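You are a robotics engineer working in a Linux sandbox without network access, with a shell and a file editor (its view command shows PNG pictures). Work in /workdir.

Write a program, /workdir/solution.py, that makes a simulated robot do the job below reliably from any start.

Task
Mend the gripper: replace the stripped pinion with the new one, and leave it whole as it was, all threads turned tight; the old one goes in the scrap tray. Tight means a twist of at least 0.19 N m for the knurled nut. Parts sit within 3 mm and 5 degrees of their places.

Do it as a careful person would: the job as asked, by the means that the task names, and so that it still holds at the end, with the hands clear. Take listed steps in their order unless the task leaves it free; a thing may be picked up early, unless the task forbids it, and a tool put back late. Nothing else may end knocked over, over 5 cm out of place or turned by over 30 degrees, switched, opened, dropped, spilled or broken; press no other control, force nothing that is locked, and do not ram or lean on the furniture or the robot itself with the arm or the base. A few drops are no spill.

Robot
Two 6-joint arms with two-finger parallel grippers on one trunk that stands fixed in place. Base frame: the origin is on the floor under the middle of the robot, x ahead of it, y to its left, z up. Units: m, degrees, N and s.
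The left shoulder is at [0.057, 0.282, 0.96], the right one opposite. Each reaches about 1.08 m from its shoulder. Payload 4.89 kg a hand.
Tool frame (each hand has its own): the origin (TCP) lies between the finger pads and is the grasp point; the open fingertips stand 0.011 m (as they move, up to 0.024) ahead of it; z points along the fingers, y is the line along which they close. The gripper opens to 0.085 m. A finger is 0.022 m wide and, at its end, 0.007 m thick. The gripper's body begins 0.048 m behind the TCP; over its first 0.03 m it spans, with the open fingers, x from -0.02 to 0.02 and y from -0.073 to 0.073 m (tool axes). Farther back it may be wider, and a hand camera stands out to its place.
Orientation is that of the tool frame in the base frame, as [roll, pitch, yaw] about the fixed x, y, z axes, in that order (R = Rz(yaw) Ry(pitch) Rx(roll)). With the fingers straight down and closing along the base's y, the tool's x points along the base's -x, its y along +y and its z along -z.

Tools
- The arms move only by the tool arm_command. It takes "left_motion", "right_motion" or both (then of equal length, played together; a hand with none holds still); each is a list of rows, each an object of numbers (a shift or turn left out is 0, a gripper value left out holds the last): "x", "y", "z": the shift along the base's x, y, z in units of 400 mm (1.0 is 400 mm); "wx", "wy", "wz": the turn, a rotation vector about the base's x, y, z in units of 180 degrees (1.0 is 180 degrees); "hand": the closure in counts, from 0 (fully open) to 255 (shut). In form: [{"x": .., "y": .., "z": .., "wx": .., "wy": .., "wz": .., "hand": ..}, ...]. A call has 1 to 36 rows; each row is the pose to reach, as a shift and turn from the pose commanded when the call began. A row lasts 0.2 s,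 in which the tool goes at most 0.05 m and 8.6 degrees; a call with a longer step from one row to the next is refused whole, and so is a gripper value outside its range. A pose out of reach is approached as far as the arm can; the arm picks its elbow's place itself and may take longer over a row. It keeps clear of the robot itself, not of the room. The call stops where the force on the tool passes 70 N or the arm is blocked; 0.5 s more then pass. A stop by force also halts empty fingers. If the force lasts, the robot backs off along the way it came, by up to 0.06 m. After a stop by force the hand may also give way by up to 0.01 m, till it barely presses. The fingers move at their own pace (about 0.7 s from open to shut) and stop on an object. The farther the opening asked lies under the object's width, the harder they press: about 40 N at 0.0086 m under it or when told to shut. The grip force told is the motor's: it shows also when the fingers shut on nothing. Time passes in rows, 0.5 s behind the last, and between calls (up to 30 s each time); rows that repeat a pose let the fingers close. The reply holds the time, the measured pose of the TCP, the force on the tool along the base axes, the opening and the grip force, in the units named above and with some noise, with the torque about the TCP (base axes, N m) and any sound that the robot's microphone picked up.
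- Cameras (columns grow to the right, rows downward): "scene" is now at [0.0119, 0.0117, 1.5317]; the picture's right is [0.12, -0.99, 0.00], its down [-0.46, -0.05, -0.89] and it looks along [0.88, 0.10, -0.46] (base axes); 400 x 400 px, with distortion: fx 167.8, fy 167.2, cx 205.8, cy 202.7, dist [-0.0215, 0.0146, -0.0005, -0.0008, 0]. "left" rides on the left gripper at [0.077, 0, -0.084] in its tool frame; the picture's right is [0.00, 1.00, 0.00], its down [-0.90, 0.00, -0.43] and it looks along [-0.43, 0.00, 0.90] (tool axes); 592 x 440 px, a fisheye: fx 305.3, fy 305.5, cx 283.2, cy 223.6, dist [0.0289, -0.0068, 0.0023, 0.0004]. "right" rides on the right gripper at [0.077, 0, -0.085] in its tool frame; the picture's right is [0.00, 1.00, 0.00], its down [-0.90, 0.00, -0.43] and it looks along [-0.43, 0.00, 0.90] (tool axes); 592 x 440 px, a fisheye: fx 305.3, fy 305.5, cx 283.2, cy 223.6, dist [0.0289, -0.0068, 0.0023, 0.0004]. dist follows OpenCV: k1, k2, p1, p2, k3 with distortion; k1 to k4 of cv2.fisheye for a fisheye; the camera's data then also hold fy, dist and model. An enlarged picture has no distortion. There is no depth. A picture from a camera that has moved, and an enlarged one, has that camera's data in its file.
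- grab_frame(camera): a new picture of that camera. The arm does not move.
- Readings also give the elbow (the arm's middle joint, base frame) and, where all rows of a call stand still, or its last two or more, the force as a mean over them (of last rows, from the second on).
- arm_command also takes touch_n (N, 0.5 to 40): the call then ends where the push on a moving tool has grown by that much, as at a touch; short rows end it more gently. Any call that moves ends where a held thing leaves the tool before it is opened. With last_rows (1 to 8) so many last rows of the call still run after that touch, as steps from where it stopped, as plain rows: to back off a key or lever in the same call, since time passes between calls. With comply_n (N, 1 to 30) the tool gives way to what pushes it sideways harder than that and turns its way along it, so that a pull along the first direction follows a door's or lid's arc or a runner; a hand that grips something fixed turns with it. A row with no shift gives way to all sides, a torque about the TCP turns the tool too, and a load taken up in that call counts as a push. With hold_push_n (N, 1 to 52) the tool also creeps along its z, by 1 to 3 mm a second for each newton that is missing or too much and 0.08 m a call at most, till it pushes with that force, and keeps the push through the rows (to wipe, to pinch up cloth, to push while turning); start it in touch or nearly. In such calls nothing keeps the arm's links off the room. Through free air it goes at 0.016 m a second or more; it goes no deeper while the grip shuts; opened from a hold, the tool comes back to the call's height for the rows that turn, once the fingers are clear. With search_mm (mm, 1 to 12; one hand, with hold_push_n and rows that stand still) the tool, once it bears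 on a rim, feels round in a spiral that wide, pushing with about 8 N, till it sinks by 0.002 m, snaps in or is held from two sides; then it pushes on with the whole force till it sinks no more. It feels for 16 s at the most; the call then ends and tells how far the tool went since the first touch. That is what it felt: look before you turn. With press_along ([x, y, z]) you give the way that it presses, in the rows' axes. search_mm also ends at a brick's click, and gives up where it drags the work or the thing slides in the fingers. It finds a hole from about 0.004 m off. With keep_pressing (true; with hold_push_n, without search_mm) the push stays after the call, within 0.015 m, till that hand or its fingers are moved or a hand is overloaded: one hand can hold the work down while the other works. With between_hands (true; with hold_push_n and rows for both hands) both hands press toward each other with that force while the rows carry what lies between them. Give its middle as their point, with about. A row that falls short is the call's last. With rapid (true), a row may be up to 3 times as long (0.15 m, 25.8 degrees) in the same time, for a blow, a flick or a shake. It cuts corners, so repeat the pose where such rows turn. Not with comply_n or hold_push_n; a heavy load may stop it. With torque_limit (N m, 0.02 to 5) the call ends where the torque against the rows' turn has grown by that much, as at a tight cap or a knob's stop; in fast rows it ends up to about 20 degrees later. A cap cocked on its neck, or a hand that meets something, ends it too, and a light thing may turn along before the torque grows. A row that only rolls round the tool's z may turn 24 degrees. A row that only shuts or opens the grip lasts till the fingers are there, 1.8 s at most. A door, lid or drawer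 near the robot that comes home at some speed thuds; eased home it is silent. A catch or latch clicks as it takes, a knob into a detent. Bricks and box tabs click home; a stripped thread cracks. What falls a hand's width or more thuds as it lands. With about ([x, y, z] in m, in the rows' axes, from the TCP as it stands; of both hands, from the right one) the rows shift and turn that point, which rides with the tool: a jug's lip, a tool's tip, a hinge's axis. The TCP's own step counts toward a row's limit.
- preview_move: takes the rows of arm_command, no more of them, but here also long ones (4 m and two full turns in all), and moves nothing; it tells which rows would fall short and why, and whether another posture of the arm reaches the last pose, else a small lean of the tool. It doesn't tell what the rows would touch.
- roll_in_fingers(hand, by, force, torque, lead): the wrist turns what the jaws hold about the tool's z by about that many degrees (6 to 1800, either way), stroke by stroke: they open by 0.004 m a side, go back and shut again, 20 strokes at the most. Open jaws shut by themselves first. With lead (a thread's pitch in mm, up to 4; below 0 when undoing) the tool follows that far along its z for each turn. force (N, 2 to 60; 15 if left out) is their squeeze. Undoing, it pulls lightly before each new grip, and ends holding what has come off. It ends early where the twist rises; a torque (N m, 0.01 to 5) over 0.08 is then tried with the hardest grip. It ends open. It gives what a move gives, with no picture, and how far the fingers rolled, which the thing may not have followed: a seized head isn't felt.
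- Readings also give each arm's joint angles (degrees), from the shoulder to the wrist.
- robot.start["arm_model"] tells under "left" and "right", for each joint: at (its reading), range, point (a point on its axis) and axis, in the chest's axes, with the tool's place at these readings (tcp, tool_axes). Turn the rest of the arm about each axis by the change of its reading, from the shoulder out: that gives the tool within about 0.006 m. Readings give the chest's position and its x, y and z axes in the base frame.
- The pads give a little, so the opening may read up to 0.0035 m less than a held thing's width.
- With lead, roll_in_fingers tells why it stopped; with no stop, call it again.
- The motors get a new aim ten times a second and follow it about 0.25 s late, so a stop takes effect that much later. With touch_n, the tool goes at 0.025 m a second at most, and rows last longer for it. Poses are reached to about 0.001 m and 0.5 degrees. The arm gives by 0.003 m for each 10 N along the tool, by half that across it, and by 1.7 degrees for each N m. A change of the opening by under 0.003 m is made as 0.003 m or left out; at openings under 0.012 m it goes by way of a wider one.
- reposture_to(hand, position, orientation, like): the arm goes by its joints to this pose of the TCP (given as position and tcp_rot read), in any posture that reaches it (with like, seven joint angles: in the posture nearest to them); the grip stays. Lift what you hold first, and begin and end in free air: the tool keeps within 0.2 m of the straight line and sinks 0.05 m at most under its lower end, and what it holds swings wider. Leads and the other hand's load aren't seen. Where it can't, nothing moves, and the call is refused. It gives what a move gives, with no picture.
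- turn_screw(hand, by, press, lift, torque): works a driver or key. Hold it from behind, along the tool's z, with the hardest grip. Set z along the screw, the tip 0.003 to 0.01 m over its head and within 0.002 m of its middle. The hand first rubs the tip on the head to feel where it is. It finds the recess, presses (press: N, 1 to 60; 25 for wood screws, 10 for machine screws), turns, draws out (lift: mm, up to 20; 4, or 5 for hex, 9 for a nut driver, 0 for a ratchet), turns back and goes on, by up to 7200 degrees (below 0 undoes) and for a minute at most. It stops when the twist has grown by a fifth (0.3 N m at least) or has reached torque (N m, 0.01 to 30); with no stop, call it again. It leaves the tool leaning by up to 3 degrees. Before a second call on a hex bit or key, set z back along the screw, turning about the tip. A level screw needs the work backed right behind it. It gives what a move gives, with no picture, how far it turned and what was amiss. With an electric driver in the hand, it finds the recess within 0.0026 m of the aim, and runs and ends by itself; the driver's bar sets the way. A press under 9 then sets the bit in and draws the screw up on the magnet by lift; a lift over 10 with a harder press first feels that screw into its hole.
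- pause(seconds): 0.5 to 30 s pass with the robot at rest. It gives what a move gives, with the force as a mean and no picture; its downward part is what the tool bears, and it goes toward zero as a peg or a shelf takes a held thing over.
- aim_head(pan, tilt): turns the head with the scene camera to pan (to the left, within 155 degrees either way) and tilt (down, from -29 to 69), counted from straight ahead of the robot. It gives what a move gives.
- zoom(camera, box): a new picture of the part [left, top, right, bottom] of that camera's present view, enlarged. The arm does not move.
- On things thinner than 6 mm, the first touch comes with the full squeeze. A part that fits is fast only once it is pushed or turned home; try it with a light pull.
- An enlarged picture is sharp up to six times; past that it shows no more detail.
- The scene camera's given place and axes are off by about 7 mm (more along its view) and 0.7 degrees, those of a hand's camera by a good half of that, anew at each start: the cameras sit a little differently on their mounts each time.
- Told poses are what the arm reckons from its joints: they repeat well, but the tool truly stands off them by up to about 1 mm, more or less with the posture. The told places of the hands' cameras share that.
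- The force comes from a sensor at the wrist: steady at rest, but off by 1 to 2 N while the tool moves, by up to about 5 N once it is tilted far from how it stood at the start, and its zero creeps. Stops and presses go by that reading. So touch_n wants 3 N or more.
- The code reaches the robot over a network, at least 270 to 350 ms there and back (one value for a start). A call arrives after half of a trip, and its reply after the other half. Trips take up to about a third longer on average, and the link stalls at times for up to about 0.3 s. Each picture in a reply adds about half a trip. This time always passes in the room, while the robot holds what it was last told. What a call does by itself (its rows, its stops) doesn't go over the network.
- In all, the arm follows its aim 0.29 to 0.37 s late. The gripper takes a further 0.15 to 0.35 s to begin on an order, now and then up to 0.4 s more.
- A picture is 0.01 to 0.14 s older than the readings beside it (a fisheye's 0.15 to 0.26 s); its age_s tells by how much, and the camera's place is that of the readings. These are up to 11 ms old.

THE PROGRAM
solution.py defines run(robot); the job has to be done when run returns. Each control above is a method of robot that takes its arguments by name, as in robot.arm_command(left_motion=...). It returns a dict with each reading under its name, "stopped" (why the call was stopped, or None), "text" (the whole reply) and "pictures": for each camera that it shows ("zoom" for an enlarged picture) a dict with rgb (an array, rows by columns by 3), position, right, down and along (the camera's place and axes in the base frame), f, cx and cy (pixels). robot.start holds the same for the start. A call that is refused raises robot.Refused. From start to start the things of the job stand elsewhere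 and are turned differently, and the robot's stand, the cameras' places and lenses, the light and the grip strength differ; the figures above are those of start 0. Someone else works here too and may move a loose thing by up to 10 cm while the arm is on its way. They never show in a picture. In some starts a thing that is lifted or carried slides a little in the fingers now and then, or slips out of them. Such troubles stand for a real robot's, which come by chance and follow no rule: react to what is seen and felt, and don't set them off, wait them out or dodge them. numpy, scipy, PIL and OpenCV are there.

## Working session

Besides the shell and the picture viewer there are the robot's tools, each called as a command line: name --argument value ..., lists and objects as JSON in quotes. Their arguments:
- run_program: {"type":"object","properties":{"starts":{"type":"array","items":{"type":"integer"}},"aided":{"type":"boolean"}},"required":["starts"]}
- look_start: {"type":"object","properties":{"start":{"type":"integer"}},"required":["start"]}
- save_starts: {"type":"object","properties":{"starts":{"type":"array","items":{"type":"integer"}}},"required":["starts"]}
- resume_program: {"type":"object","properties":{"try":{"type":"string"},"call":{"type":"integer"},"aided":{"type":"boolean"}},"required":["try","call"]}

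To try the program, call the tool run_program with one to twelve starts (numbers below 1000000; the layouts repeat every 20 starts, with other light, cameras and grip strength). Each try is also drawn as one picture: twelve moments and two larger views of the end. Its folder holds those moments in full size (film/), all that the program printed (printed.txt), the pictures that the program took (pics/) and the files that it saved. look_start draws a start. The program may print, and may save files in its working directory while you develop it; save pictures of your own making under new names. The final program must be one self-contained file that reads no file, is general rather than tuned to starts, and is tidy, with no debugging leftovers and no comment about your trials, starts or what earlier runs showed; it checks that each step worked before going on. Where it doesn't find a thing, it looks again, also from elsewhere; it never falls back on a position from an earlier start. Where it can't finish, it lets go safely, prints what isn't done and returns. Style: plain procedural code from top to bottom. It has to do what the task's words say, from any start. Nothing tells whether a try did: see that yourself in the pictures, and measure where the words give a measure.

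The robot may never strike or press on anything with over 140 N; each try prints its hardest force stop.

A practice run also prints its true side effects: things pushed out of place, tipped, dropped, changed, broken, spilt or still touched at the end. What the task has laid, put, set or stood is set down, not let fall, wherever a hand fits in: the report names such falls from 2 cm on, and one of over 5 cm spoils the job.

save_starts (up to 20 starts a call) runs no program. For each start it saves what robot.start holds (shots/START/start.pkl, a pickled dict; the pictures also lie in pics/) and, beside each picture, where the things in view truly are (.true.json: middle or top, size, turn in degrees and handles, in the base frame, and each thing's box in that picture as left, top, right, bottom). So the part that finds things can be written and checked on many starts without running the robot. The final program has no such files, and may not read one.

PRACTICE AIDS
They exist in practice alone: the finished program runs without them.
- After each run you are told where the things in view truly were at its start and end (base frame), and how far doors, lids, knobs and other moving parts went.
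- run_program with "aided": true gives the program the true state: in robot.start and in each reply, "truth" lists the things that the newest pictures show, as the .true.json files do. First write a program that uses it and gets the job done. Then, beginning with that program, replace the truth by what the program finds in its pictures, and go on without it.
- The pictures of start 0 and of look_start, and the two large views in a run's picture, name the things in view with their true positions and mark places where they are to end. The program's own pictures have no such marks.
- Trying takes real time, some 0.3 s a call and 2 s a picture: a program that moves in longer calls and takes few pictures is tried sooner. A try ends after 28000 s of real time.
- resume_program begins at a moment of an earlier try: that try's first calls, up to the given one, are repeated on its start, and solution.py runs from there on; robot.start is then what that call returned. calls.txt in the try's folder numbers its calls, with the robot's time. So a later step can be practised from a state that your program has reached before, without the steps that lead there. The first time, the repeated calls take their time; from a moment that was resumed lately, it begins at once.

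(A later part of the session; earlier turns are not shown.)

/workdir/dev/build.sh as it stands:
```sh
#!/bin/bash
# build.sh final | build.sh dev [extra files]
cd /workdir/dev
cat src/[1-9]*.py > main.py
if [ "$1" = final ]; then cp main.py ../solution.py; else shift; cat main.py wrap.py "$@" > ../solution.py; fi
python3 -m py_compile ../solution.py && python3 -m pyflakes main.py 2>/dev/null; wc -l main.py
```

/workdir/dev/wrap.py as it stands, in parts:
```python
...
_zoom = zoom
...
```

```bash
cd /workdir && ls runs | tail -15; r=$(ls -d runs/049*266); grep -n "mesh_with_racks\|restore_jaws\|< probe" $r/log.txt | cut -c1-220 | head -90; cat $r/printed.txt | tail -20
```

```text
046_start110
047_start110
048_start110
049_start260
049_start261
049_start262
049_start263
049_start264
049_start265
049_start266
049_start267
049_start268
049_start269
049_start270
049_start271
274: 449.2    < probe([777.43,-0.51,820.0],R(103.1,0.0)) = 0.0987
276: 449.2   > mesh_with_racks([777.43,-0.51,820.0],R(103.1,0.0))
277: 451.6    . mesh_with_racks 7 [777.8, -0.1, 811.4] e [0.3, 0.2, -0.1] R(93.4,0.2) j6 72 F [0.1, 0.8, 0.5] Tz 0.0 w 18.0 g 25.9  
280: 454.7    < probe([777.43,-0.51,792.0],R(103.1,0.0)) = 3.5
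281: 455.9    . mesh_with_racks 1 [777.7, 0.1, 810.3] e [0.4, 0.5, -0.2] R(93.4,0.2) j6 72 F [0.3, 0.8, -0.2] Tz 0.02 w 18.0 g 25.8  
284: 459.1    < probe([777.43,-0.51,792.0],R(105.1,0.0)) = 3.4
285: 460.3    . mesh_with_racks 1 [777.7, -0.0, 810.2] e [0.5, 0.6, -0.3] R(95.4,0.2) j6 74 F [-0.2, 0.5, -0.5] Tz -0.02 w 18.0 g 25.6  
288: 463.4    < probe([777.43,-0.51,792.0],R(101.1,0.0)) = 3.4
289: 464.6    . mesh_with_racks 1 [778.1, 0.1, 810.5] e [0.9, 0.8, -0.0] R(91.7,0.2) j6 71 F [0.3, 0.3, -0.2] Tz -0.01 w 18.0 g 25.8  
292: 467.8    < probe([777.43,-0.51,792.0],R(107.1,0.0)) = 3.4
293: 469.0    . mesh_with_racks 1 [777.6, -0.2, 810.2] e [0.7, 0.7, -0.3] R(97.6,0.2) j6 76 F [0.3, 0.8, -0.4] Tz 0.0 w 18.0 g 25.6  
296: 472.3    < probe([777.43,-0.51,792.0],R(99.1,0.0)) = 3.5
297: 473.5    . mesh_with_racks 1 [778.1, -0.3, 810.3] e [1.1, 0.5, -0.2] R(89.7,0.2) j6 69 F [-0.2, 0.7, -0.7] Tz 0.0 w 18.0 g 25.6  
300: 476.7    < probe([777.43,-0.01,792.0],R(103.1,0.0)) = 3.6
301: 477.9    . mesh_with_racks 1 [777.3, 0.0, 810.3] e [0.6, 0.1, -0.2] R(93.6,0.2) j6 72 F [0.0, 0.7, -0.2] Tz 0.01 w 18.0 g 26.0  
304: 481.0    < probe([777.43,-0.01,792.0],R(105.1,0.0)) = 3.1
305: 482.2    . mesh_with_racks 1 [777.5, 0.1, 810.3] e [0.4, 0.0, -0.2] R(95.6,0.2) j6 74 F [0.1, 0.6, -0.7] Tz -0.01 w 18.0 g 25.7  
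308: 485.4    < probe([777.43,-0.01,792.0],R(101.1,0.0)) = 3.3
309: 486.5    . mesh_with_racks 1 [777.5, 0.1, 810.3] e [0.2, -0.1, -0.2] R(91.6,0.2) j6 70 F [0.0, 0.2, -0.5] Tz -0.01 w 18.0 g 25.7  
312: 489.7    < probe([777.43,-0.01,792.0],R(107.1,0.0)) = 3.4
313: 490.9    . mesh_with_racks 1 [777.7, 0.3, 810.3] e [0.4, 0.1, -0.2] R(97.6,0.2) j6 76 F [0.1, 0.5, -0.5] Tz 0.0 w 18.0 g 25.5  
316: 494.2    < probe([777.43,-0.01,792.0],R(99.1,0.0)) = 3.4
317: 495.4    . mesh_with_racks 1 [777.8, 0.3, 810.5] e [0.5, 0.2, -0.0] R(89.6,0.2) j6 68 F [-0.3, 0.5, -0.8] Tz 0.0 w 18.0 g 25.4  
320: 498.6    < probe([777.43,-1.01,792.0],R(103.1,0.0)) = 3.4
321: 499.8    . mesh_with_racks 1 [777.8, -0.4, 810.1] e [0.7, 0.6, -0.4] R(93.5,0.2) j6 72 F [-0.1, 0.6, -0.8] Tz 0.0 w 18.0 g 26.0  
324: 502.9    < probe([777.43,-1.01,792.0],R(105.1,0.0)) = 3.3
325: 504.1    . mesh_with_racks 1 [777.3, -0.4, 809.8] e [0.2, 0.8, -0.7] R(95.5,0.3) j6 74 F [1.1, 3.3, -1.8] Tz 0.0 w 18.0 g 26.0  
328: 507.3    < probe([777.43,-1.01,792.0],R(101.1,0.0)) = 3.3
329: 508.5    . mesh_with_racks 1 [777.4, -0.7, 809.5] e [0.0, 0.7, -1.0] R(91.5,0.2) j6 70 F [1.0, 4.4, -2.2] Tz 0.01 w 18.0 g 25.8  
332: 511.6    < probe([777.43,-1.01,792.0],R(107.1,0.0)) = 3.5
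333: 512.8    . mesh_with_racks 1 [777.5, -0.4, 810.0] e [0.0, 0.9, -0.5] R(97.7,0.2) j6 77 F [-0.2, 4.3, -2.0] Tz 0.0 w 18.0 g 26.1  
336: 516.2    < probe([777.43,-1.01,792.0],R(99.1,0.0)) = 3.5
337: 517.4    . mesh_with_racks 1 [777.4, -0.4, 809.9] e [-0.0, 1.1, -0.6] R(89.7,0.3) j6 69 F [-0.3, 4.1, -1.9] Tz 0.0 w 18.0 g 25.5  
340: 520.8    < probe([777.43,-0.51,792.0],R(109.1,0.0)) = 3.5
341: 522.0    . mesh_with_racks 1 [777.9, -0.2, 810.2] e [0.4, 0.8, -0.3] R(99.7,0.0) j6 79 F [0.7, 0.4, 0.3] Tz 0.01 w 18.0 g 25.7  
344: 525.4    < probe([777.43,-0.51,792.0],R(97.1,0.0)) = 3.3
345: 526.5    . mesh_with_racks 1 [778.0, -0.2, 810.4] e [0.8, 0.7, -0.1] R(87.6,0.0) j6 67 F [0.0, 0.6, -0.3] Tz 0.01 w 18.0 g 25.7  
348: 529.9    < probe([777.43,-0.51,792.0],R(111.1,0.0)) = 3.4
349: 531.1    . mesh_with_racks 1 [777.6, -0.1, 810.5] e [0.7, 0.7, -0.0] R(101.4,0.0) j6 80 F [0.1, 0.8, -0.3] Tz 0.01 w 18.0 g 26.0  
352: 534.6    < probe([777.43,-0.51,792.0],R(95.1,0.0)) = 3.4
353: 535.8    . mesh_with_racks 1 [777.4, -0.3, 810.0] e [0.3, 0.5, -0.5] R(85.8,0.1) j6 65 F [-0.1, 2.1, -1.2] Tz 0.0 w 18.0 g 25.7  
356: 539.5    < probe([777.43,-0.51,792.0],R(113.1,0.0)) = 3.4
357: 540.7    . mesh_with_racks 1 [777.6, -0.1, 810.3] e [0.4, 0.6, -0.2] R(103.6,0.0) j6 82 F [-0.3, 0.6, -0.4] Tz 0.01 w 18.0 g 26.1  
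360: 544.2    < probe([777.43,-0.51,792.0],R(93.1,0.0)) = 3.2
361: 545.4    . mesh_with_racks 1 [777.9, -0.1, 810.3] e [0.6, 0.6, -0.2] R(83.7,0.0) j6 63 F [-0.2, 0.7, -0.1] Tz 0.0 w 18.0 g 25.8  
364: 549.0    < probe([777.43,-0.51,792.0],R(115.1,0.0)) = 3.5
365: 550.2    . mesh_with_racks 1 [777.8, 0.1, 810.4] e [0.8, 0.9, -0.1] R(105.7,0.1) j6 85 F [0.8, 0.1, -0.4] Tz 0.01 w 18.0 g 25.8  
368: 553.9    < probe([777.43,-0.51,792.0],R(91.1,0.0)) = 3.5
369: 555.1    . mesh_with_racks 1 [777.4, -0.6, 810.4] e [0.4, 0.4, -0.1] R(81.6,0.1) j6 61 F [0.0, 0.7, -0.2] Tz 0.01 w 18.0 g 25.1  
372: 558.5    < probe([777.43,-0.51,792.0],R(103.1,0.0)) = 3.5
387: 574.0   > restore_jaws(new pinion)
388: 574.0    LOOK v031_restore_jaws
389: 574.0    < locate(v031_restore_jaws,arr(240, 3, 3),(([777.33,-0.42,785.2],R(-11.8,0.0)),([777.33,-0.42,785.2],R(-8.8,0.0)),([777.33,-0.42,785.2],R(-5.8,0.0)),([777.33,-0.42,785.2],R(-2.8,0.0)),..9),1.2) = ([777.5,-0
423: 604.9    < probe([777.5,-0.33,820.0],R(90.2,0.0)) = -0.0996
471: 641.9    < probe([777.61,-0.76,828.5],R(0.2,0.0)) = -0.385
519: 676.7    < probe([818.76,-0.88,828.5],R(29.3,0.0)) = 1.2
613: 819.0    < probe([736.64,-0.34,828.5],R(31.0,0.0)) = 1
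The gripper is mended and the stripped pinion is in the scrap tray.
```

```bash
cd /workdir && python3 dev/deep.py 049 2>&1 | tail -30
```

```text
049_start260 un-near t0 n7 ez0.3x2 | un-far t6 n7 ez0.6x2 | sc-far t6 n7 ez0.7x2 F6 T0.33 | sc-near t0 n7 ez0.1x2 F2 T0.31
049_start261 un-near t0 n7 ez0.4x2 | un-far t0 n7 ez0.6x2 | sc-far t0 n7 ez0.2x2 F2 T0.4 | sc-near t0 n7 ez0.2x2 F3 T0.3
049_start262 un-near t0 n7 ez0.2x2 | un-far t0 n7 ez0.7x2 | sc-far t0 n7 ez0.4x2 F2 T0.3 | sc-near t0 n7 ez0.3x2 F4 T0.31
049_start263 un-near t0 n7 ez0.2x2 | un-far t0 n7 ez-0.1x2 | sc-far t0 n7 ez-0.3x2 F2 T0.3 | sc-near t0 n7 ez0.6x2 F3 T0.29
049_start264 un-near t0 n7 ez0.6x2 | un-far t0 n7 ez0.2x2 | sc-far t0 n7 ez0.3x3 F2 T0.31 | sc-near t0 n7 ez0.7x2 F2 T0.31
049_start265 un-near t0 n7 ez0.4x2 | un-far t0 n7 ez0.3x2 | sc-far t0 n7 ez3.7x3 F2 T0.31 | sc-near t0 n7 ez0.0x3 F2 T0.32
049_start266 un-near t0 n7 ez-0.0x2 | un-far t0 n7 ez0.3x2 | sc-far t0 n7 ez0.7x4 F2 T0.39 | sc-near t0 n7 ez0.2x3 F3 T0.35
049_start267 un-near t0 n7 ez0.3x2 | un-far t0 n7 ez0.4x2 | sc-far t0 n7 ez0.2x2 F3 T0.31 | sc-near t0 n7 ez0.1x3 F2 T0.34
049_start268 un-near t0 n7 ez0.6x2 | un-far t0 n7 ez0.4x2 | sc-far t0 n7 ez0.6x2 F1 T0.38 | sc-near t0 n7 ez0.9x2 F3 T0.3
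049_start269 un-near t0 n7 ez0.2x2 | un-far t0 n7 ez0.4x2 | sc-far t0 n7 ez0.3x2 F2 T0.31 | sc-near t0 n7 ez-0.1x2 F2 T0.31
049_start270 un-near t0 n7 ez0.2x2 | un-far t0 n7 ez0.9x2 | sc-far t0 n7 ez0.4x2 F2 T0.35 | sc-near t0 n7 ez0.5x2 F2 T0.35
049_start271 un-near t0 n7 ez0.3x2 | un-far t0 n7 ez0.2x2 | sc-far t0 n7 ez-0.1x2 F3 T0.3 | sc-near t0 n7 ez0.3x2 F2 T0.35
```

```bash
cd /workdir && r=runs/049_start266; sed -n 372,392p $r/log.txt | cut -c1-420; ls $r $r/film | head -60
```

```text
 558.5    < probe([777.43,-0.51,792.0],R(103.1,0.0)) = 3.5
 566.1    . inner 33 [777.7, -0.2, 805.0] e [0.2, 0.1, -0.0] R(93.4,0.1) j6 72 F [0.36, 0.46, -0.02] Tz 0.01 w 18.0 g 25.6  
 567.4   . fit_part 2 [777.4, -0.1, 800.1] e [-0.1, 0.2, -0.1] R(93.4,0.1) j6 72 F [-0.6, 0.6, 0.4] Tz 0.02 w 18.0 g 26.1  
 569.2   . fit_part 4 [777.6, 0.0, 798.2] e [0.1, 0.3, 1.5] R(93.4,0.1) j6 72 F [-1.24, 0.07, 3.47] Tz 0.0 w 18.0 g 25.6  
 571.0   . fit_part 1 [777.8, -0.3, 797.1] e [0.3, 0.0, 0.4] R(93.4,0.1) j6 72 F [-0.65, 0.27, 1.55] Tz 0.0 w 28.1 g 0.0  
 571.0   > seen_on_peg(new pinion)
 571.0    > view_model((0,0,44.7),90)
 572.6     . rise 3 [777.4, -0.1, 875.8] e [-0.1, 0.2, 0.3] R(93.4,0.1) j6 72 F [-0.7, 0.3, -0.3] Tz 0.0 w 28.1 g 0.1  
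 574.0     . travel 2 [777.5, -0.1, 875.6] e [0.1, 0.4, 0.1] R(90.3,0.1) j6 69 F [0.1, 0.4, -0.2] Tz 0.02 w 28.1 g 0.1  
 574.0     LOOK v029_view_model
 574.0     < locate(v029_view_model,arr(228, 3, 3),(([777.43,-0.51,740.5],R(-1.8,0.0)),([777.43,-0.51,740.5],R(-0.8,0.0)),([777.43,-0.51,740.5],R(0.2,0.0)),([777.43,-0.51,740.5],R(1.2,0.0)),..5),5) = ([777.33,-0.42,740.5],R(0.2,0.0),0.622)
 574.0    LOOK v030_seen_on_peg
 574.0    < locate(v030_seen_on_peg,arr(240, 3, 3),(([777.33,-0.42,785.2],R(-11.8,0.0)),([777.33,-0.42,785.2],R(-8.8,0.0)),([777.33,-0.42,785.2],R(-5.8,0.0)),([777.33,-0.42,785.2],R(-2.8,0.0)),..90),1.2) = ([777.49,-0.61,785.2],R(-0.6,0.0),0.827)
 574.0    < has_colour(v030_seen_on_peg,new pinion,[777.49,-0.61,785.2]) = True
 574.0   < seen_on_peg = True
 574.0   > restore_jaws(new pinion)
 574.0    LOOK v031_restore_jaws
 574.0    < locate(v031_restore_jaws,arr(240, 3, 3),(([777.33,-0.42,785.2],R(-11.8,0.0)),([777.33,-0.42,785.2],R(-8.8,0.0)),([777.33,-0.42,785.2],R(-5.8,0.0)),([777.33,-0.42,785.2],R(-2.8,0.0)),..9),1.2) = ([777.5,-0.64,785.2],R(-0.5,0.0),0.835)
 574.0 > bring(collar,fit_part)
 574.0  > find(collar)
 574.0   > inspect(collar,[697.22,68.83,740.5],R(0.0,0.0))
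runs/049_start266:
calls.txt
film
film.png
log.txt
pics
printed.txt
solution.py
v001_head_guesses.pkl
v001_head_guesses.png
v002_survey.pkl
v002_survey.png
v003_survey.pkl
v003_survey.png
v004_survey.pkl
v004_survey.png
v005_survey.pkl
v005_survey.png
v006_survey.pkl
v006_survey.png
v007_survey.pkl
v007_survey.png
v008_view_model.pkl
v008_view_model.png
v009_park.pkl
v009_park.png
v010_view_model.pkl
v010_view_model.png
v011_park.pkl
v011_park.png
v012_view_model.pkl
v012_view_model.png
v013_park.pkl
v013_park.png
v014_view_model.pkl
v014_view_model.png
v015_park.pkl
v015_park.png
v016_view_model.pkl
v016_view_model.png
v017_scrap.pkl
v017_scrap.png
v018_inspect.pkl
v018_inspect.png
v019_seen_in_scrap.pkl
v019_seen_in_scrap.png
v020_search.pkl
v020_search.png
v021_search.pkl
v021_search.png
v022_search.pkl
v022_search.png
v023_examine.pkl
v023_examine.png
v024_examine.pkl
v024_examine.png
v025_examine.pkl
v025_examine.png
v026_inspect.pkl
v026_inspect.png
```

```bash
cd /workdir && dev/build.sh final && cp solution.py dev/final_v2.py && grep -n "open(\|pickle\|imwrite\|import " solution.py
```

```text
1447 main.py
7:from itertools import product
9:import cv2
10:import numpy as np
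11:from scipy.ndimage import gaussian_filter, maximum_filter
12:from scipy.spatial.transform import Rotation
```

run_program --starts '[312,313,314,315,316,317,318,319,320,321,322,323]'

```text
start 312: the program ran to its end; ended at 818 s after 363 calls; force stops 0; side effects: none; picture: runs/050_start312/film.png
truly, at the start (base frame, m): rack jaw middle [0.784, 0.01, 0.817], turned -90.0 degrees; rack jaw middle [0.77, -0.01, 0.817], turned 90.0 degrees; new pinion middle [0.736, -0.203, 0.754], turned -85.0 degrees; shaft bracket middle [0.777, 0.0, 0.823], turned -90.0 degrees; knurled nut middle [0.736, 0.0, 0.83], turned -90.0 degrees; knurled nut middle [0.818, 0.0, 0.83], turned -90.0 degrees; stripped pinion middle [0.777, -0.001, 0.795], turned 0.0 degrees; grip scrap top [0.777, 0.19, 0.744], turned -90.0 degrees; motor driver middle [0.722, 0.375, 0.758], turned -90.0 degrees; range sensor middle [0.792, 0.33, 0.763], turned -90.0 degrees; scrap tray middle [0.777, 0.19, 0.749], turned -90.0 degrees; spares tray middle [0.736, -0.203, 0.749], turned -85.0 degrees; planet gear middle [0.727, -0.317, 0.755], turned -90.0 degrees; control board middle [0.737, 0.445, 0.758], turned -90.0 degrees; beacon middle [0.807, 0.42, 0.762], turned -90.0 degrees; module board middle [0.807, 0.42, 0.744], turned -90.0 degrees
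truly, at the end (base frame, m): rack jaw middle [0.784, 0.01, 0.817], turned -90.0 degrees; rack jaw middle [0.77, -0.011, 0.817], turned 90.0 degrees; new pinion middle [0.777, -0.001, 0.795], turned 0.0 degrees; shaft bracket middle [0.777, 0.0, 0.823], turned -90.0 degrees; knurled nut middle [0.736, 0.0, 0.83], turned 102.0 degrees; knurled nut middle [0.818, 0.0, 0.83], turned 80.0 degrees; stripped pinion middle [0.764, 0.181, 0.754], turned -49.0 degrees; grip scrap top [0.777, 0.19, 0.744], turned -90.0 degrees; hand knob middle [0.72, -0.515, 0.758], turned 0.0 degrees
The gripper is mended and the stripped pinion is in the scrap tray.

start 313: the program ran to its end; ended at 808 s after 361 calls; force stops 0; side effects: none; picture: runs/050_start313/film.png
truly, at the start (base frame, m): rack jaw middle [0.884, -0.09, 0.817], turned -90.0 degrees; rack jaw middle [0.87, -0.11, 0.817], turned 90.0 degrees; new pinion middle [0.866, -0.259, 0.754], turned -99.0 degrees; shaft bracket middle [0.877, -0.1, 0.823], turned -90.0 degrees; knurled nut middle [0.836, -0.1, 0.83], turned -90.0 degrees; knurled nut middle [0.918, -0.1, 0.83], turned -90.0 degrees; stripped pinion middle [0.877, -0.101, 0.795], turned 0.0 degrees; grip scrap top [0.877, 0.09, 0.744], turned -90.0 degrees; planet gear middle [0.827, -0.417, 0.755], turned -90.0 degrees; planet gear middle [0.907, -0.417, 0.755], turned -90.0 degrees; spares tray middle [0.866, -0.259, 0.749], turned -99.0 degrees; hand knob middle [0.82, -0.615, 0.758], turned 0.0 degrees; ring gear board middle [0.907, -0.515, 0.744], turned -90.0 degrees; ring gear middle [0.935, -0.562, 0.755], turned -90.0 degrees; planet gear middle [0.987, -0.417, 0.755], turned -90.0 degrees; gripper body middle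 [0.877, -0.1, 0.785], turned -90.0 degrees
truly, at the end (base frame, m): rack jaw middle [0.884, -0.09, 0.817], turned -90.0 degrees; rack jaw middle [0.87, -0.111, 0.817], turned 90.0 degrees; new pinion middle [0.877, -0.1, 0.795], turned -1.0 degrees; brass collar middle [0.877, -0.1, 0.811], turned -90.0 degrees; shaft bracket middle [0.878, -0.1, 0.823], turned -90.0 degrees; knurled nut middle [0.836, -0.1, 0.83], turned 104.0 degrees; knurled nut middle [0.918, -0.1, 0.83], turned 50.0 degrees; stripped pinion middle [0.864, 0.081, 0.754], turned -57.0 degrees; grip scrap top [0.877, 0.09, 0.744], turned -90.0 degrees
The gripper is mended and the stripped pinion is in the scrap tray.

start 314: the program ran to its end; ended at 925 s after 408 calls; force stops 0; side effects: none; picture: runs/050_start314/film.png
truly, at the start (base frame, m): rack jaw middle [0.884, 0.06, 0.817], turned -90.0 degrees; rack jaw middle [0.87, 0.04, 0.817], turned 90.0 degrees; new pinion middle [0.875, -0.126, 0.754], turned -97.0 degrees; shaft bracket middle [0.877, 0.05, 0.823], turned -90.0 degrees; knurled nut middle [0.918, 0.05, 0.83], turned -90.0 degrees; stripped pinion middle [0.877, 0.049, 0.795], turned 0.0 degrees; grip scrap top [0.877, 0.24, 0.744], turned -90.0 degrees; motor driver middle [0.822, 0.425, 0.758], turned -90.0 degrees; scrap tray middle [0.877, 0.24, 0.749], turned -90.0 degrees; range sensor middle [0.892, 0.38, 0.763], turned -90.0 degrees; control board middle [0.837, 0.495, 0.758], turned -90.0 degrees; planet gear middle [0.827, -0.267, 0.755], turned -90.0 degrees; beacon middle [0.907, 0.47, 0.762], turned -90.0 degrees; module board middle [0.907, 0.47, 0.744], turned -90.0 degrees; gripper body middle [0.877, 0.05, 0.785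], turned -90.0 degrees; spares tray middle [0.875, -0.126, 0.749], turned -97.0 degrees
truly, at the end (base frame, m): rack jaw middle [0.884, 0.06, 0.817], turned -90.0 degrees; rack jaw middle [0.87, 0.04, 0.817], turned 90.0 degrees; new pinion middle [0.877, 0.05, 0.795], turned -156.0 degrees; shaft bracket middle [0.877, 0.05, 0.823], turned -90.0 degrees; knurled nut middle [0.836, 0.05, 0.83], turned 81.0 degrees; knurled nut middle [0.918, 0.05, 0.83], turned 117.0 degrees; stripped pinion middle [0.868, 0.232, 0.754], turned 77.0 degrees; grip scrap top [0.877, 0.24, 0.744], turned -90.0 degrees
Trying again: the collar slipped out of the fingers.
Trying again: the collar slipped out of the fingers.
The gripper is mended and the stripped pinion is in the scrap tray.

start 315: the program ran to its end; ended at 840 s after 363 calls; force stops 0; side effects: none; picture: runs/050_start315/film.png
truly, at the start (base frame, m): rack jaw middle [0.884, -0.09, 0.817], turned -90.0 degrees; rack jaw middle [0.87, -0.11, 0.817], turned 90.0 degrees; new pinion middle [0.868, -0.3, 0.754], turned -93.0 degrees; shaft bracket middle [0.877, -0.1, 0.823], turned -90.0 degrees; grip scrap top [0.877, 0.09, 0.744], turned -90.0 degrees; planet gear middle [0.827, -0.417, 0.755], turned -90.0 degrees; spares tray middle [0.868, -0.3, 0.749], turned -93.0 degrees; planet gear middle [0.907, -0.417, 0.755], turned -90.0 degrees; gripper body middle [0.877, -0.1, 0.785], turned -90.0 degrees; motor driver middle [0.822, 0.275, 0.758], turned -90.0 degrees
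truly, at the end (base frame, m): rack jaw middle [0.884, -0.089, 0.817], turned -90.0 degrees; rack jaw middle [0.87, -0.11, 0.817], turned 91.0 degrees; new pinion middle [0.877, -0.1, 0.795], turned 0.0 degrees; brass collar middle [0.877, -0.1, 0.811], turned -89.0 degrees; shaft bracket middle [0.877, -0.099, 0.823], turned -90.0 degrees; knurled nut middle [0.836, -0.1, 0.83], turned 76.0 degrees; knurled nut middle [0.918, -0.1, 0.83], turned 45.0 degrees; stripped pinion middle [0.859, 0.08, 0.754], turned -58.0 degrees; grip scrap top [0.877, 0.09, 0.744], turned -90.0 degrees
The gripper is mended and the stripped pinion is in the scrap tray.

start 316: the program ran to its end; ended at 788 s after 360 calls; force stops 0; side effects: none; picture: runs/050_start316/film.png
truly, at the start (base frame, m): rack jaw middle [0.734, 0.01, 0.817], turned -90.0 degrees; rack jaw middle [0.72, -0.01, 0.817], turned 90.0 degrees; new pinion middle [0.661, -0.158, 0.754], turned -74.0 degrees; shaft bracket middle [0.727, 0.0, 0.823], turned -90.0 degrees; knurled nut middle [0.686, 0.0, 0.83], turned -90.0 degrees; knurled nut middle [0.768, 0.0, 0.83], turned -90.0 degrees; stripped pinion middle [0.727, -0.001, 0.795], turned 0.0 degrees; grip scrap top [0.727, 0.19, 0.744], turned -90.0 degrees; planet gear middle [0.677, -0.317, 0.755], turned -90.0 degrees; motor driver middle [0.672, 0.375, 0.758], turned -90.0 degrees; planet gear middle [0.757, -0.317, 0.755], turned -90.0 degrees; range sensor middle [0.742, 0.33, 0.763], turned -90.0 degrees; control board middle [0.687, 0.445, 0.758], turned -90.0 degrees; beacon middle [0.757, 0.42, 0.762], turned -90.0 degrees; ring gear board middle [0.757, -0.415, 0.744], turned -90.0 degrees; spares tray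 middle [0.661, -0.158, 0.749], turned -74.0 degrees
truly, at the end (base frame, m): rack jaw middle [0.734, 0.011, 0.817], turned -89.0 degrees; rack jaw middle [0.72, -0.01, 0.817], turned 90.0 degrees; new pinion middle [0.727, 0.0, 0.795], turned 27.0 degrees; brass collar middle [0.727, 0.0, 0.811], turned -90.0 degrees; shaft bracket middle [0.727, 0.0, 0.823], turned -89.0 degrees; knurled nut middle [0.686, 0.0, 0.83], turned 87.0 degrees; knurled nut middle [0.768, 0.0, 0.83], turned 80.0 degrees; stripped pinion middle [0.716, 0.181, 0.754], turned -48.0 degrees; grip scrap top [0.727, 0.19, 0.744], turned -90.0 degrees; hand knob middle [0.67, -0.515, 0.758], turned 0.0 degrees; control board middle [0.687, 0.445, 0.758], turned -90.0 degrees; battery pack middle [0.692, 0.52, 0.758], turned -90.0 degrees; motor driver middle [0.672, 0.375, 0.758], turned -90.0 degrees; planet gear middle [0.677, -0.317, 0.755], turned -90.0 degrees
The gripper is mended and the stripped pinion is in the scrap tray.

start 317: the program ran to its end; ended at 802 s after 362 calls; force stops 0; side effects: none; picture: runs/050_start317/film.png
truly, at the start (base frame, m): rack jaw middle [0.884, 0.06, 0.817], turned -90.0 degrees; rack jaw middle [0.87, 0.04, 0.817], turned 90.0 degrees; new pinion middle [0.859, -0.143, 0.754], turned -70.0 degrees; shaft bracket middle [0.877, 0.05, 0.823], turned -90.0 degrees; knurled nut middle [0.836, 0.05, 0.83], turned -90.0 degrees; knurled nut middle [0.918, 0.05, 0.83], turned -90.0 degrees; stripped pinion middle [0.877, 0.049, 0.795], turned 0.0 degrees; grip scrap top [0.877, 0.24, 0.744], turned -90.0 degrees; motor driver middle [0.822, 0.425, 0.758], turned -90.0 degrees; planet gear middle [0.827, -0.267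, 0.755], turned -90.0 degrees; control board middle [0.837, 0.495, 0.758], turned -90.0 degrees; range sensor middle [0.892, 0.38, 0.763], turned -90.0 degrees; planet gear middle [0.907, -0.267, 0.755], turned -90.0 degrees; beacon middle [0.907, 0.47, 0.762], turned -90.0 degrees; hand knob middle [0.82, -0.465, 0.758], turned 0.0 degrees; spares tray middle [0.859, -0.143, 0.749], turned -70.0 degrees
truly, at the end (base frame, m): rack jaw middle [0.884, 0.061, 0.817], turned -90.0 degrees; rack jaw middle [0.87, 0.039, 0.817], turned 90.0 degrees; new pinion middle [0.877, 0.05, 0.795], turned -128.0 degrees; brass collar middle [0.877, 0.05, 0.811], turned -91.0 degrees; shaft bracket middle [0.877, 0.051, 0.823], turned -90.0 degrees; knurled nut middle [0.836, 0.05, 0.83], turned 107.0 degrees; knurled nut middle [0.918, 0.05, 0.83], turned 110.0 degrees; stripped pinion middle [0.868, 0.232, 0.754], turned 77.0 degrees; grip scrap top [0.877, 0.24, 0.744], turned -90.0 degrees
The gripper is mended and the stripped pinion is in the scrap tray.

start 318: the program ran to its end; ended at 839 s after 363 calls; force stops 0; side effects: none; picture: runs/050_start318/film.png
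truly, at the start (base frame, m): rack jaw middle [0.784, 0.06, 0.817], turned -90.0 degrees; rack jaw middle [0.77, 0.04, 0.817], turned 90.0 degrees; new pinion middle [0.773, -0.129, 0.754], turned -88.0 degrees; shaft bracket middle [0.777, 0.05, 0.823], turned -90.0 degrees; knurled nut middle [0.736, 0.05, 0.83], turned -90.0 degrees; knurled nut middle [0.818, 0.05, 0.83], turned -90.0 degrees; stripped pinion middle [0.777, 0.049, 0.795], turned 0.0 degrees; grip scrap top [0.777, 0.24, 0.744], turned -90.0 degrees; motor driver middle [0.722, 0.425, 0.758], turned -90.0 degrees; planet gear middle [0.727, -0.267, 0.755], turned -90.0 degrees; control board middle [0.737, 0.495, 0.758], turned -90.0 degrees; range sensor middle [0.792, 0.38, 0.763], turned -90.0 degrees; spares tray middle [0.773, -0.129, 0.749], turned -88.0 degrees; beacon middle [0.807, 0.47, 0.762], turned -90.0 degrees; battery pack middle [0.742, 0.57, 0.758], turned -90.0 degrees; module board middle [0.807, 0.47, 0.744], turned -90.0 degrees
truly, at the end (base frame, m): rack jaw middle [0.784, 0.06, 0.817], turned -90.0 degrees; rack jaw middle [0.77, 0.039, 0.817], turned 90.0 degrees; new pinion middle [0.777, 0.05, 0.795], turned -179.0 degrees; shaft bracket middle [0.777, 0.05, 0.823], turned -90.0 degrees; knurled nut middle [0.736, 0.05, 0.83], turned 75.0 degrees; knurled nut middle [0.818, 0.05, 0.83], turned 72.0 degrees; stripped pinion middle [0.771, 0.23, 0.754], turned 87.0 degrees; grip scrap top [0.777, 0.24, 0.744], turned -90.0 degrees; hand knob middle [0.72, -0.465, 0.758], turned 0.0 degrees; motor driver middle [0.722, 0.425, 0.758], turned -90.0 degrees
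The gripper is mended and the stripped pinion is in the scrap tray.

start 319: the program ran to its end; ended at 897 s after 415 calls; force stops 0; side effects: none; picture: runs/050_start319/film.png
truly, at the start (base frame, m): rack jaw middle [0.734, 0.06, 0.817], turned -90.0 degrees; rack jaw middle [0.72, 0.04, 0.817], turned 90.0 degrees; new pinion middle [0.71, -0.131, 0.754], turned -78.0 degrees; shaft bracket middle [0.727, 0.05, 0.823], turned -90.0 degrees; knurled nut middle [0.686, 0.05, 0.83], turned -90.0 degrees; knurled nut middle [0.768, 0.05, 0.83], turned -90.0 degrees; stripped pinion middle [0.727, 0.049, 0.795], turned 0.0 degrees; grip scrap top [0.727, 0.24, 0.744], turned -90.0 degrees; motor driver middle [0.672, 0.425, 0.758], turned -90.0 degrees; range sensor middle [0.742, 0.38, 0.763], turned -90.0 degrees; control board middle [0.687, 0.495, 0.758], turned -90.0 degrees; planet gear middle [0.677, -0.267, 0.755], turned -90.0 degrees; beacon middle [0.757, 0.47, 0.762], turned -90.0 degrees; module board middle [0.757, 0.47, 0.744], turned -90.0 degrees; scrap tray middle [0.727, 0.24, 0.749], turned -90.0 degrees; battery pack middle [0.692, 0.57, 0.758], turned -90.0 degrees
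truly, at the end (base frame, m): rack jaw middle [0.735, 0.06, 0.817], turned -90.0 degrees; rack jaw middle [0.72, 0.039, 0.817], turned 90.0 degrees; new pinion middle [0.727, 0.049, 0.795], turned -154.0 degrees; brass collar middle [0.727, 0.05, 0.811], turned -90.0 degrees; shaft bracket middle [0.727, 0.049, 0.823], turned -90.0 degrees; knurled nut middle [0.686, 0.05, 0.83], turned 83.0 degrees; knurled nut middle [0.768, 0.05, 0.83], turned 74.0 degrees; stripped pinion middle [0.719, 0.23, 0.754], turned 74.0 degrees; grip scrap top [0.727, 0.24, 0.744], turned -90.0 degrees; hand knob middle [0.67, -0.465, 0.758], turned 0.0 degrees; motor driver middle [0.672, 0.425, 0.758], turned -90.0 degrees; control board middle [0.687, 0.495, 0.758], turned -90.0 degrees; battery pack middle [0.692, 0.57, 0.758], turned -90.0 degrees
The gripper is mended and the stripped pinion is in the scrap tray.

start 320: the program ran to its end; ended at 912 s after 407 calls; force stops 0; side effects: none; picture: runs/050_start320/film.png
truly, at the start (base frame, m): rack jaw middle [0.884, 0.06, 0.817], turned -90.0 degrees; rack jaw middle [0.87, 0.04, 0.817], turned 90.0 degrees; new pinion middle [0.811, -0.096, 0.754], turned -94.0 degrees; shaft bracket middle [0.877, 0.05, 0.823], turned -90.0 degrees; knurled nut middle [0.836, 0.05, 0.83], turned -90.0 degrees; knurled nut middle [0.918, 0.05, 0.83], turned -90.0 degrees; stripped pinion middle [0.877, 0.049, 0.795], turned 0.0 degrees; grip scrap top [0.877, 0.24, 0.744], turned -90.0 degrees; motor driver middle [0.822, 0.425, 0.758], turned -90.0 degrees; control board middle [0.837, 0.495, 0.758], turned -90.0 degrees; range sensor middle [0.892, 0.38, 0.763], turned -90.0 degrees; battery pack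 middle [0.842, 0.57, 0.758], turned -90.0 degrees; beacon middle [0.907, 0.47, 0.762], turned -90.0 degrees; module board middle [0.907, 0.47, 0.744], turned -90.0 degrees; scrap tray middle [0.877, 0.24, 0.749], turned -90.0 degrees; gear motor middle [0.932, 0.556, 0.76], turned -133.0 degrees
truly, at the end (base frame, m): rack jaw middle [0.884, 0.06, 0.817], turned -90.0 degrees; rack jaw middle [0.87, 0.039, 0.817], turned 90.0 degrees; new pinion middle [0.877, 0.05, 0.795], turned 179.0 degrees; brass collar middle [0.877, 0.05, 0.811], turned -68.0 degrees; shaft bracket middle [0.877, 0.05, 0.823], turned -90.0 degrees; knurled nut middle [0.836, 0.05, 0.83], turned 76.0 degrees; knurled nut middle [0.918, 0.05, 0.83], turned 95.0 degrees; stripped pinion middle [0.869, 0.234, 0.754], turned 77.0 degrees; grip scrap top [0.877, 0.24, 0.744], turned -90.0 degrees
Trying again: the bracket slipped out of the fingers.
Trying again: the fingers missed the collar.
The gripper is mended and the stripped pinion is in the scrap tray.

start 321: the program ran to its end; ended at 803 s after 369 calls; force stops 0; side effects: none; picture: runs/050_start321/film.png
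truly, at the start (base frame, m): rack jaw middle [0.784, 0.06, 0.817], turned -90.0 degrees; rack jaw middle [0.77, 0.04, 0.817], turned 90.0 degrees; new pinion middle [0.766, -0.104, 0.754], turned -86.0 degrees; shaft bracket middle [0.777, 0.05, 0.823], turned -90.0 degrees; knurled nut middle [0.736, 0.05, 0.83], turned -90.0 degrees; knurled nut middle [0.818, 0.05, 0.83], turned -90.0 degrees; stripped pinion middle [0.777, 0.049, 0.795], turned 0.0 degrees; grip scrap top [0.777, 0.24, 0.744], turned -90.0 degrees; planet gear middle [0.727, -0.267, 0.755], turned -90.0 degrees; spares tray middle [0.766, -0.104, 0.749], turned -86.0 degrees; planet gear middle [0.807, -0.267, 0.755], turned -90.0 degrees; motor driver middle [0.722, 0.425, 0.758], turned -90.0 degrees; range sensor middle [0.792, 0.38, 0.763], turned -90.0 degrees; scrap tray middle [0.777, 0.24, 0.749], turned -90.0 degrees; ring gear board middle [0.807, -0.365, 0.744], turned -90.0 degrees; planet gear middle [0.887, -0.267, 0.755], turned -90.0 degrees
truly, at the end (base frame, m): rack jaw middle [0.784, 0.06, 0.817], turned -90.0 degrees; rack jaw middle [0.77, 0.04, 0.817], turned 90.0 degrees; new pinion middle [0.777, 0.05, 0.795], turned 178.0 degrees; brass collar middle [0.777, 0.05, 0.811], turned -87.0 degrees; shaft bracket middle [0.778, 0.049, 0.823], turned -90.0 degrees; knurled nut middle [0.736, 0.05, 0.83], turned 103.0 degrees; knurled nut middle [0.818, 0.05, 0.83], turned 72.0 degrees; stripped pinion middle [0.768, 0.232, 0.754], turned 76.0 degrees; grip scrap top [0.777, 0.24, 0.744], turned -90.0 degrees; hand knob middle [0.72, -0.465, 0.758], turned 0.0 degrees; motor driver middle [0.722, 0.425, 0.758], turned -90.0 degrees
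The gripper is mended and the stripped pinion is in the scrap tray.

start 322: the program ran to its end; ended at 837 s after 368 calls; force stops 0; side effects: none; picture: runs/050_start322/film.png
truly, at the start (base frame, m): rack jaw middle [0.734, 0.06, 0.817], turned -90.0 degrees; rack jaw middle [0.72, 0.04, 0.817], turned 90.0 degrees; new pinion middle [0.726, -0.148, 0.754], turned -91.0 degrees; shaft bracket middle [0.727, 0.05, 0.823], turned -90.0 degrees; knurled nut middle [0.686, 0.05, 0.83], turned -90.0 degrees; knurled nut middle [0.768, 0.05, 0.83], turned -90.0 degrees; stripped pinion middle [0.727, 0.049, 0.795], turned 0.0 degrees; grip scrap top [0.727, 0.24, 0.744], turned -90.0 degrees; planet gear middle [0.677, -0.267, 0.755], turned -90.0 degrees; spares tray middle [0.726, -0.148, 0.749], turned -91.0 degrees; planet gear middle [0.757, -0.267, 0.755], turned -90.0 degrees; planet gear middle [0.837, -0.267, 0.755], turned -90.0 degrees; ring gear board middle [0.757, -0.365, 0.744], turned -90.0 degrees; ring gear middle [0.785, -0.412, 0.755], turned -90.0 degrees; hand knob middle [0.67, -0.465, 0.758], turned 0.0 degrees; gripper body middle [0.727, 0.05, 0.785], turned -90.0 degrees
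truly, at the end (base frame, m): rack jaw middle [0.734, 0.06, 0.817], turned -90.0 degrees; rack jaw middle [0.72, 0.04, 0.817], turned 90.0 degrees; new pinion middle [0.727, 0.05, 0.795], turned 179.0 degrees; brass collar middle [0.727, 0.05, 0.811], turned -90.0 degrees; shaft bracket middle [0.727, 0.051, 0.823], turned -90.0 degrees; knurled nut middle [0.686, 0.05, 0.83], turned 92.0 degrees; knurled nut middle [0.768, 0.05, 0.83], turned 108.0 degrees; stripped pinion middle [0.717, 0.234, 0.754], turned 75.0 degrees; grip scrap top [0.727, 0.24, 0.744], turned -90.0 degrees; hand knob middle [0.67, -0.465, 0.758], turned 0.0 degrees; motor driver middle [0.672, 0.425, 0.758], turned -90.0 degrees; control board middle [0.687, 0.495, 0.758], turned -90.0 degrees; battery pack middle [0.692, 0.57, 0.758], turned -90.0 degrees
The gripper is mended and the stripped pinion is in the scrap tray.

start 323: the program ran to its end; ended at 885 s after 385 calls; force stops 0; side effects: none; picture: runs/050_start323/film.png
truly, at the start (base frame, m): rack jaw middle [0.784, 0.06, 0.817], turned -90.0 degrees; rack jaw middle [0.77, 0.04, 0.817], turned 90.0 degrees; new pinion middle [0.734, -0.11, 0.754], turned -70.0 degrees; shaft bracket middle [0.777, 0.05, 0.823], turned -90.0 degrees; knurled nut middle [0.736, 0.05, 0.83], turned -90.0 degrees; stripped pinion middle [0.777, 0.049, 0.795], turned 0.0 degrees; grip scrap top [0.777, 0.24, 0.744], turned -90.0 degrees; spares tray middle [0.734, -0.11, 0.749], turned -70.0 degrees; planet gear middle [0.727, -0.267, 0.755], turned -90.0 degrees; motor driver middle [0.722, 0.425, 0.758], turned -90.0 degrees; range sensor middle [0.792, 0.38, 0.763], turned -90.0 degrees; scrap tray middle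 [0.777, 0.24, 0.749], turned -90.0 degrees; planet gear middle [0.807, -0.267, 0.755], turned -90.0 degrees; control board middle [0.737, 0.495, 0.758], turned -90.0 degrees; gripper body middle [0.777, 0.05, 0.785], turned -90.0 degrees; beacon middle [0.807, 0.47, 0.762], turned -90.0 degrees
truly, at the end (base frame, m): rack jaw middle [0.784, 0.06, 0.817], turned -89.0 degrees; rack jaw middle [0.77, 0.04, 0.817], turned 90.0 degrees; new pinion middle [0.777, 0.05, 0.795], turned -154.0 degrees; shaft bracket middle [0.777, 0.05, 0.823], turned -90.0 degrees; knurled nut middle [0.736, 0.05, 0.83], turned 101.0 degrees; knurled nut middle [0.818, 0.05, 0.83], turned 107.0 degrees; stripped pinion middle [0.768, 0.23, 0.754], turned 75.0 degrees; grip scrap top [0.777, 0.24, 0.744], turned -90.0 degrees; hand knob middle [0.72, -0.465, 0.758], turned 0.0 degrees; motor driver middle [0.722, 0.425, 0.758], turned -90.0 degrees
The gripper is mended and the stripped pinion is in the scrap tray.
```

View /workdir/runs/050_start314/film.png

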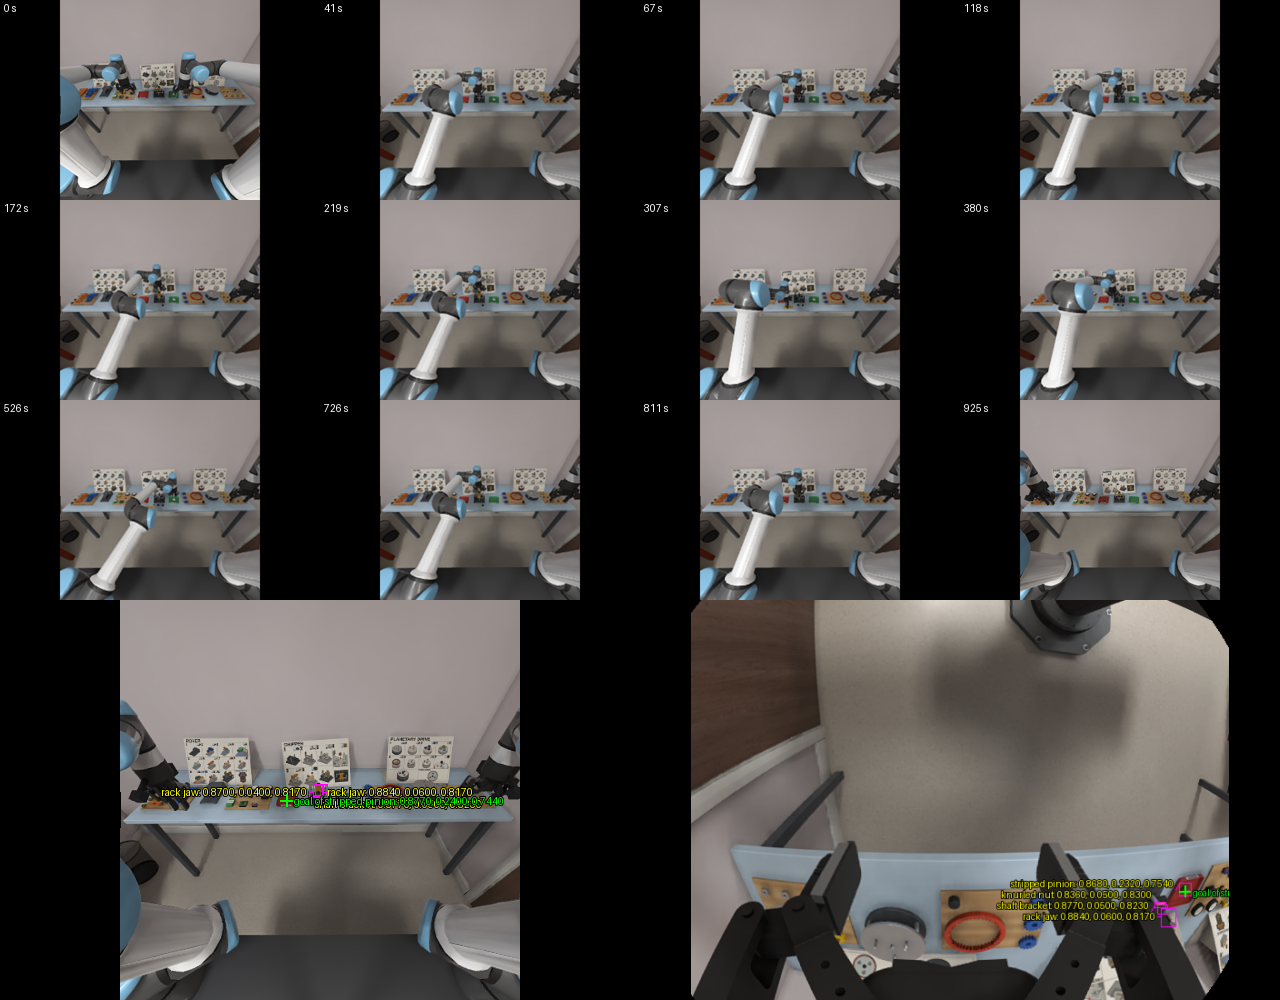

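```bash
cd /workdir; ls runs/050_start314 runs/050_start314/film; ls runs/050_start314/pics | wc -l; ls runs/050_start314/pics | tail -12; tail -30 runs/050_start314/calls.txt | cut -c1-200
```

```text
runs/050_start314:
calls.txt
film
film.png
pics
printed.txt
solution.py

runs/050_start314/film:
00_0s.png
01_41s.png
02_67s.png
03_118s.png
04_172s.png
05_219s.png
06_307s.png
07_380s.png
08_526s.png
09_726s.png
10_811s.png
11_925s.png
138
403_zoom.json
403_zoom.png
404_zoom.json
404_zoom.png
454_zoom.json
454_zoom.png
455_zoom.json
455_zoom.png
458_zoom.json
458_zoom.png
459_zoom.json
459_zoom.png
379 874.3 s arm_command
380 875.8 s arm_command
381 877.1 s arm_command
382 878.5 s arm_command
383 879.9 s arm_command
384 881.4 s arm_command
385 882.8 s arm_command
386 885.2 s arm_command
387 886.8 s arm_command
388 888.5 s arm_command
389 890.4 s arm_command
390 891.8 s arm_command
391 893.2 s arm_command
392 894.6 s arm_command
393 896.9 s arm_command
394 898.1 s arm_command
395 900.0 s arm_command
396 903.2 s arm_command
397 904.8 s arm_command
398 906.1 s arm_command
399 907.6 s arm_command
400 909.8 s arm_command
401 914.1 s arm_command
402 914.5 s zoom
403 915.0 s zoom
404 916.9 s arm_command
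405 919.1 s arm_command
406 919.5 s zoom
407 920.1 s zoom
408 924.9 s arm_command
```

```bash
cd /workdir && cat > dev/endpics.py <<'E'
import sys,glob,cv2,numpy as np
rows=[]
for r in sys.argv[2:]:
    ps=sorted(glob.glob(f'/workdir/runs/{r}/pics/*_zoom.png'), key=lambda p:int(p.split('/')[-1].split('_')[0]))
    sel=[ps[i] for i in eval(sys.argv[1])]
    ims=[]
    for p in sel:
        im=cv2.resize(cv2.imread(p),(250,250),interpolation=cv2.INTER_AREA)
        cv2.putText(im,r.split('start')[1]+':'+p.split('/')[-1][:3],(3,14),0,0.5,(0,255,255),1)
        ims.append(im)
    rows.append(np.hstack(ims))
cv2.imwrite('/workdir/dev/endpics.png',np.vstack(rows))
E
python3 dev/endpics.py "[-15,-14,-13,-12,-4,-1]" 050_start312 050_start314 050_start318 050_start323
```

```text
(no output)
```

View /workdir/dev/endpics.png

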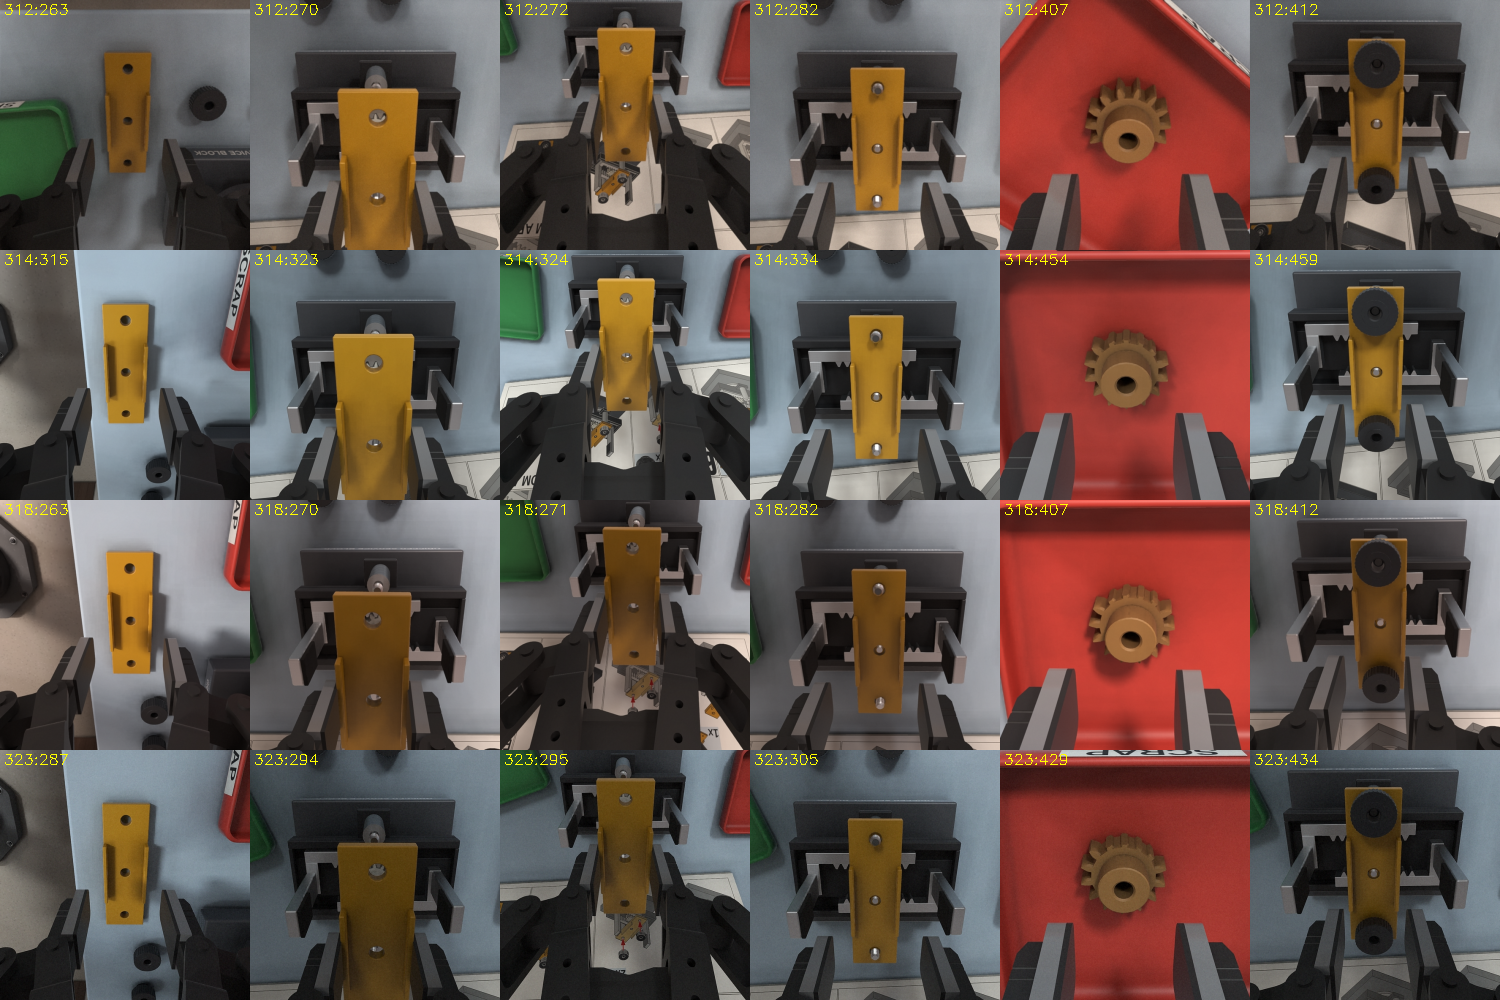

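```bash
cd /workdir && python3 dev/endpics.py "[-19,-18,-17,-16]" 050_start312 050_start314 050_start318 050_start323
```

```text
(no output)
```

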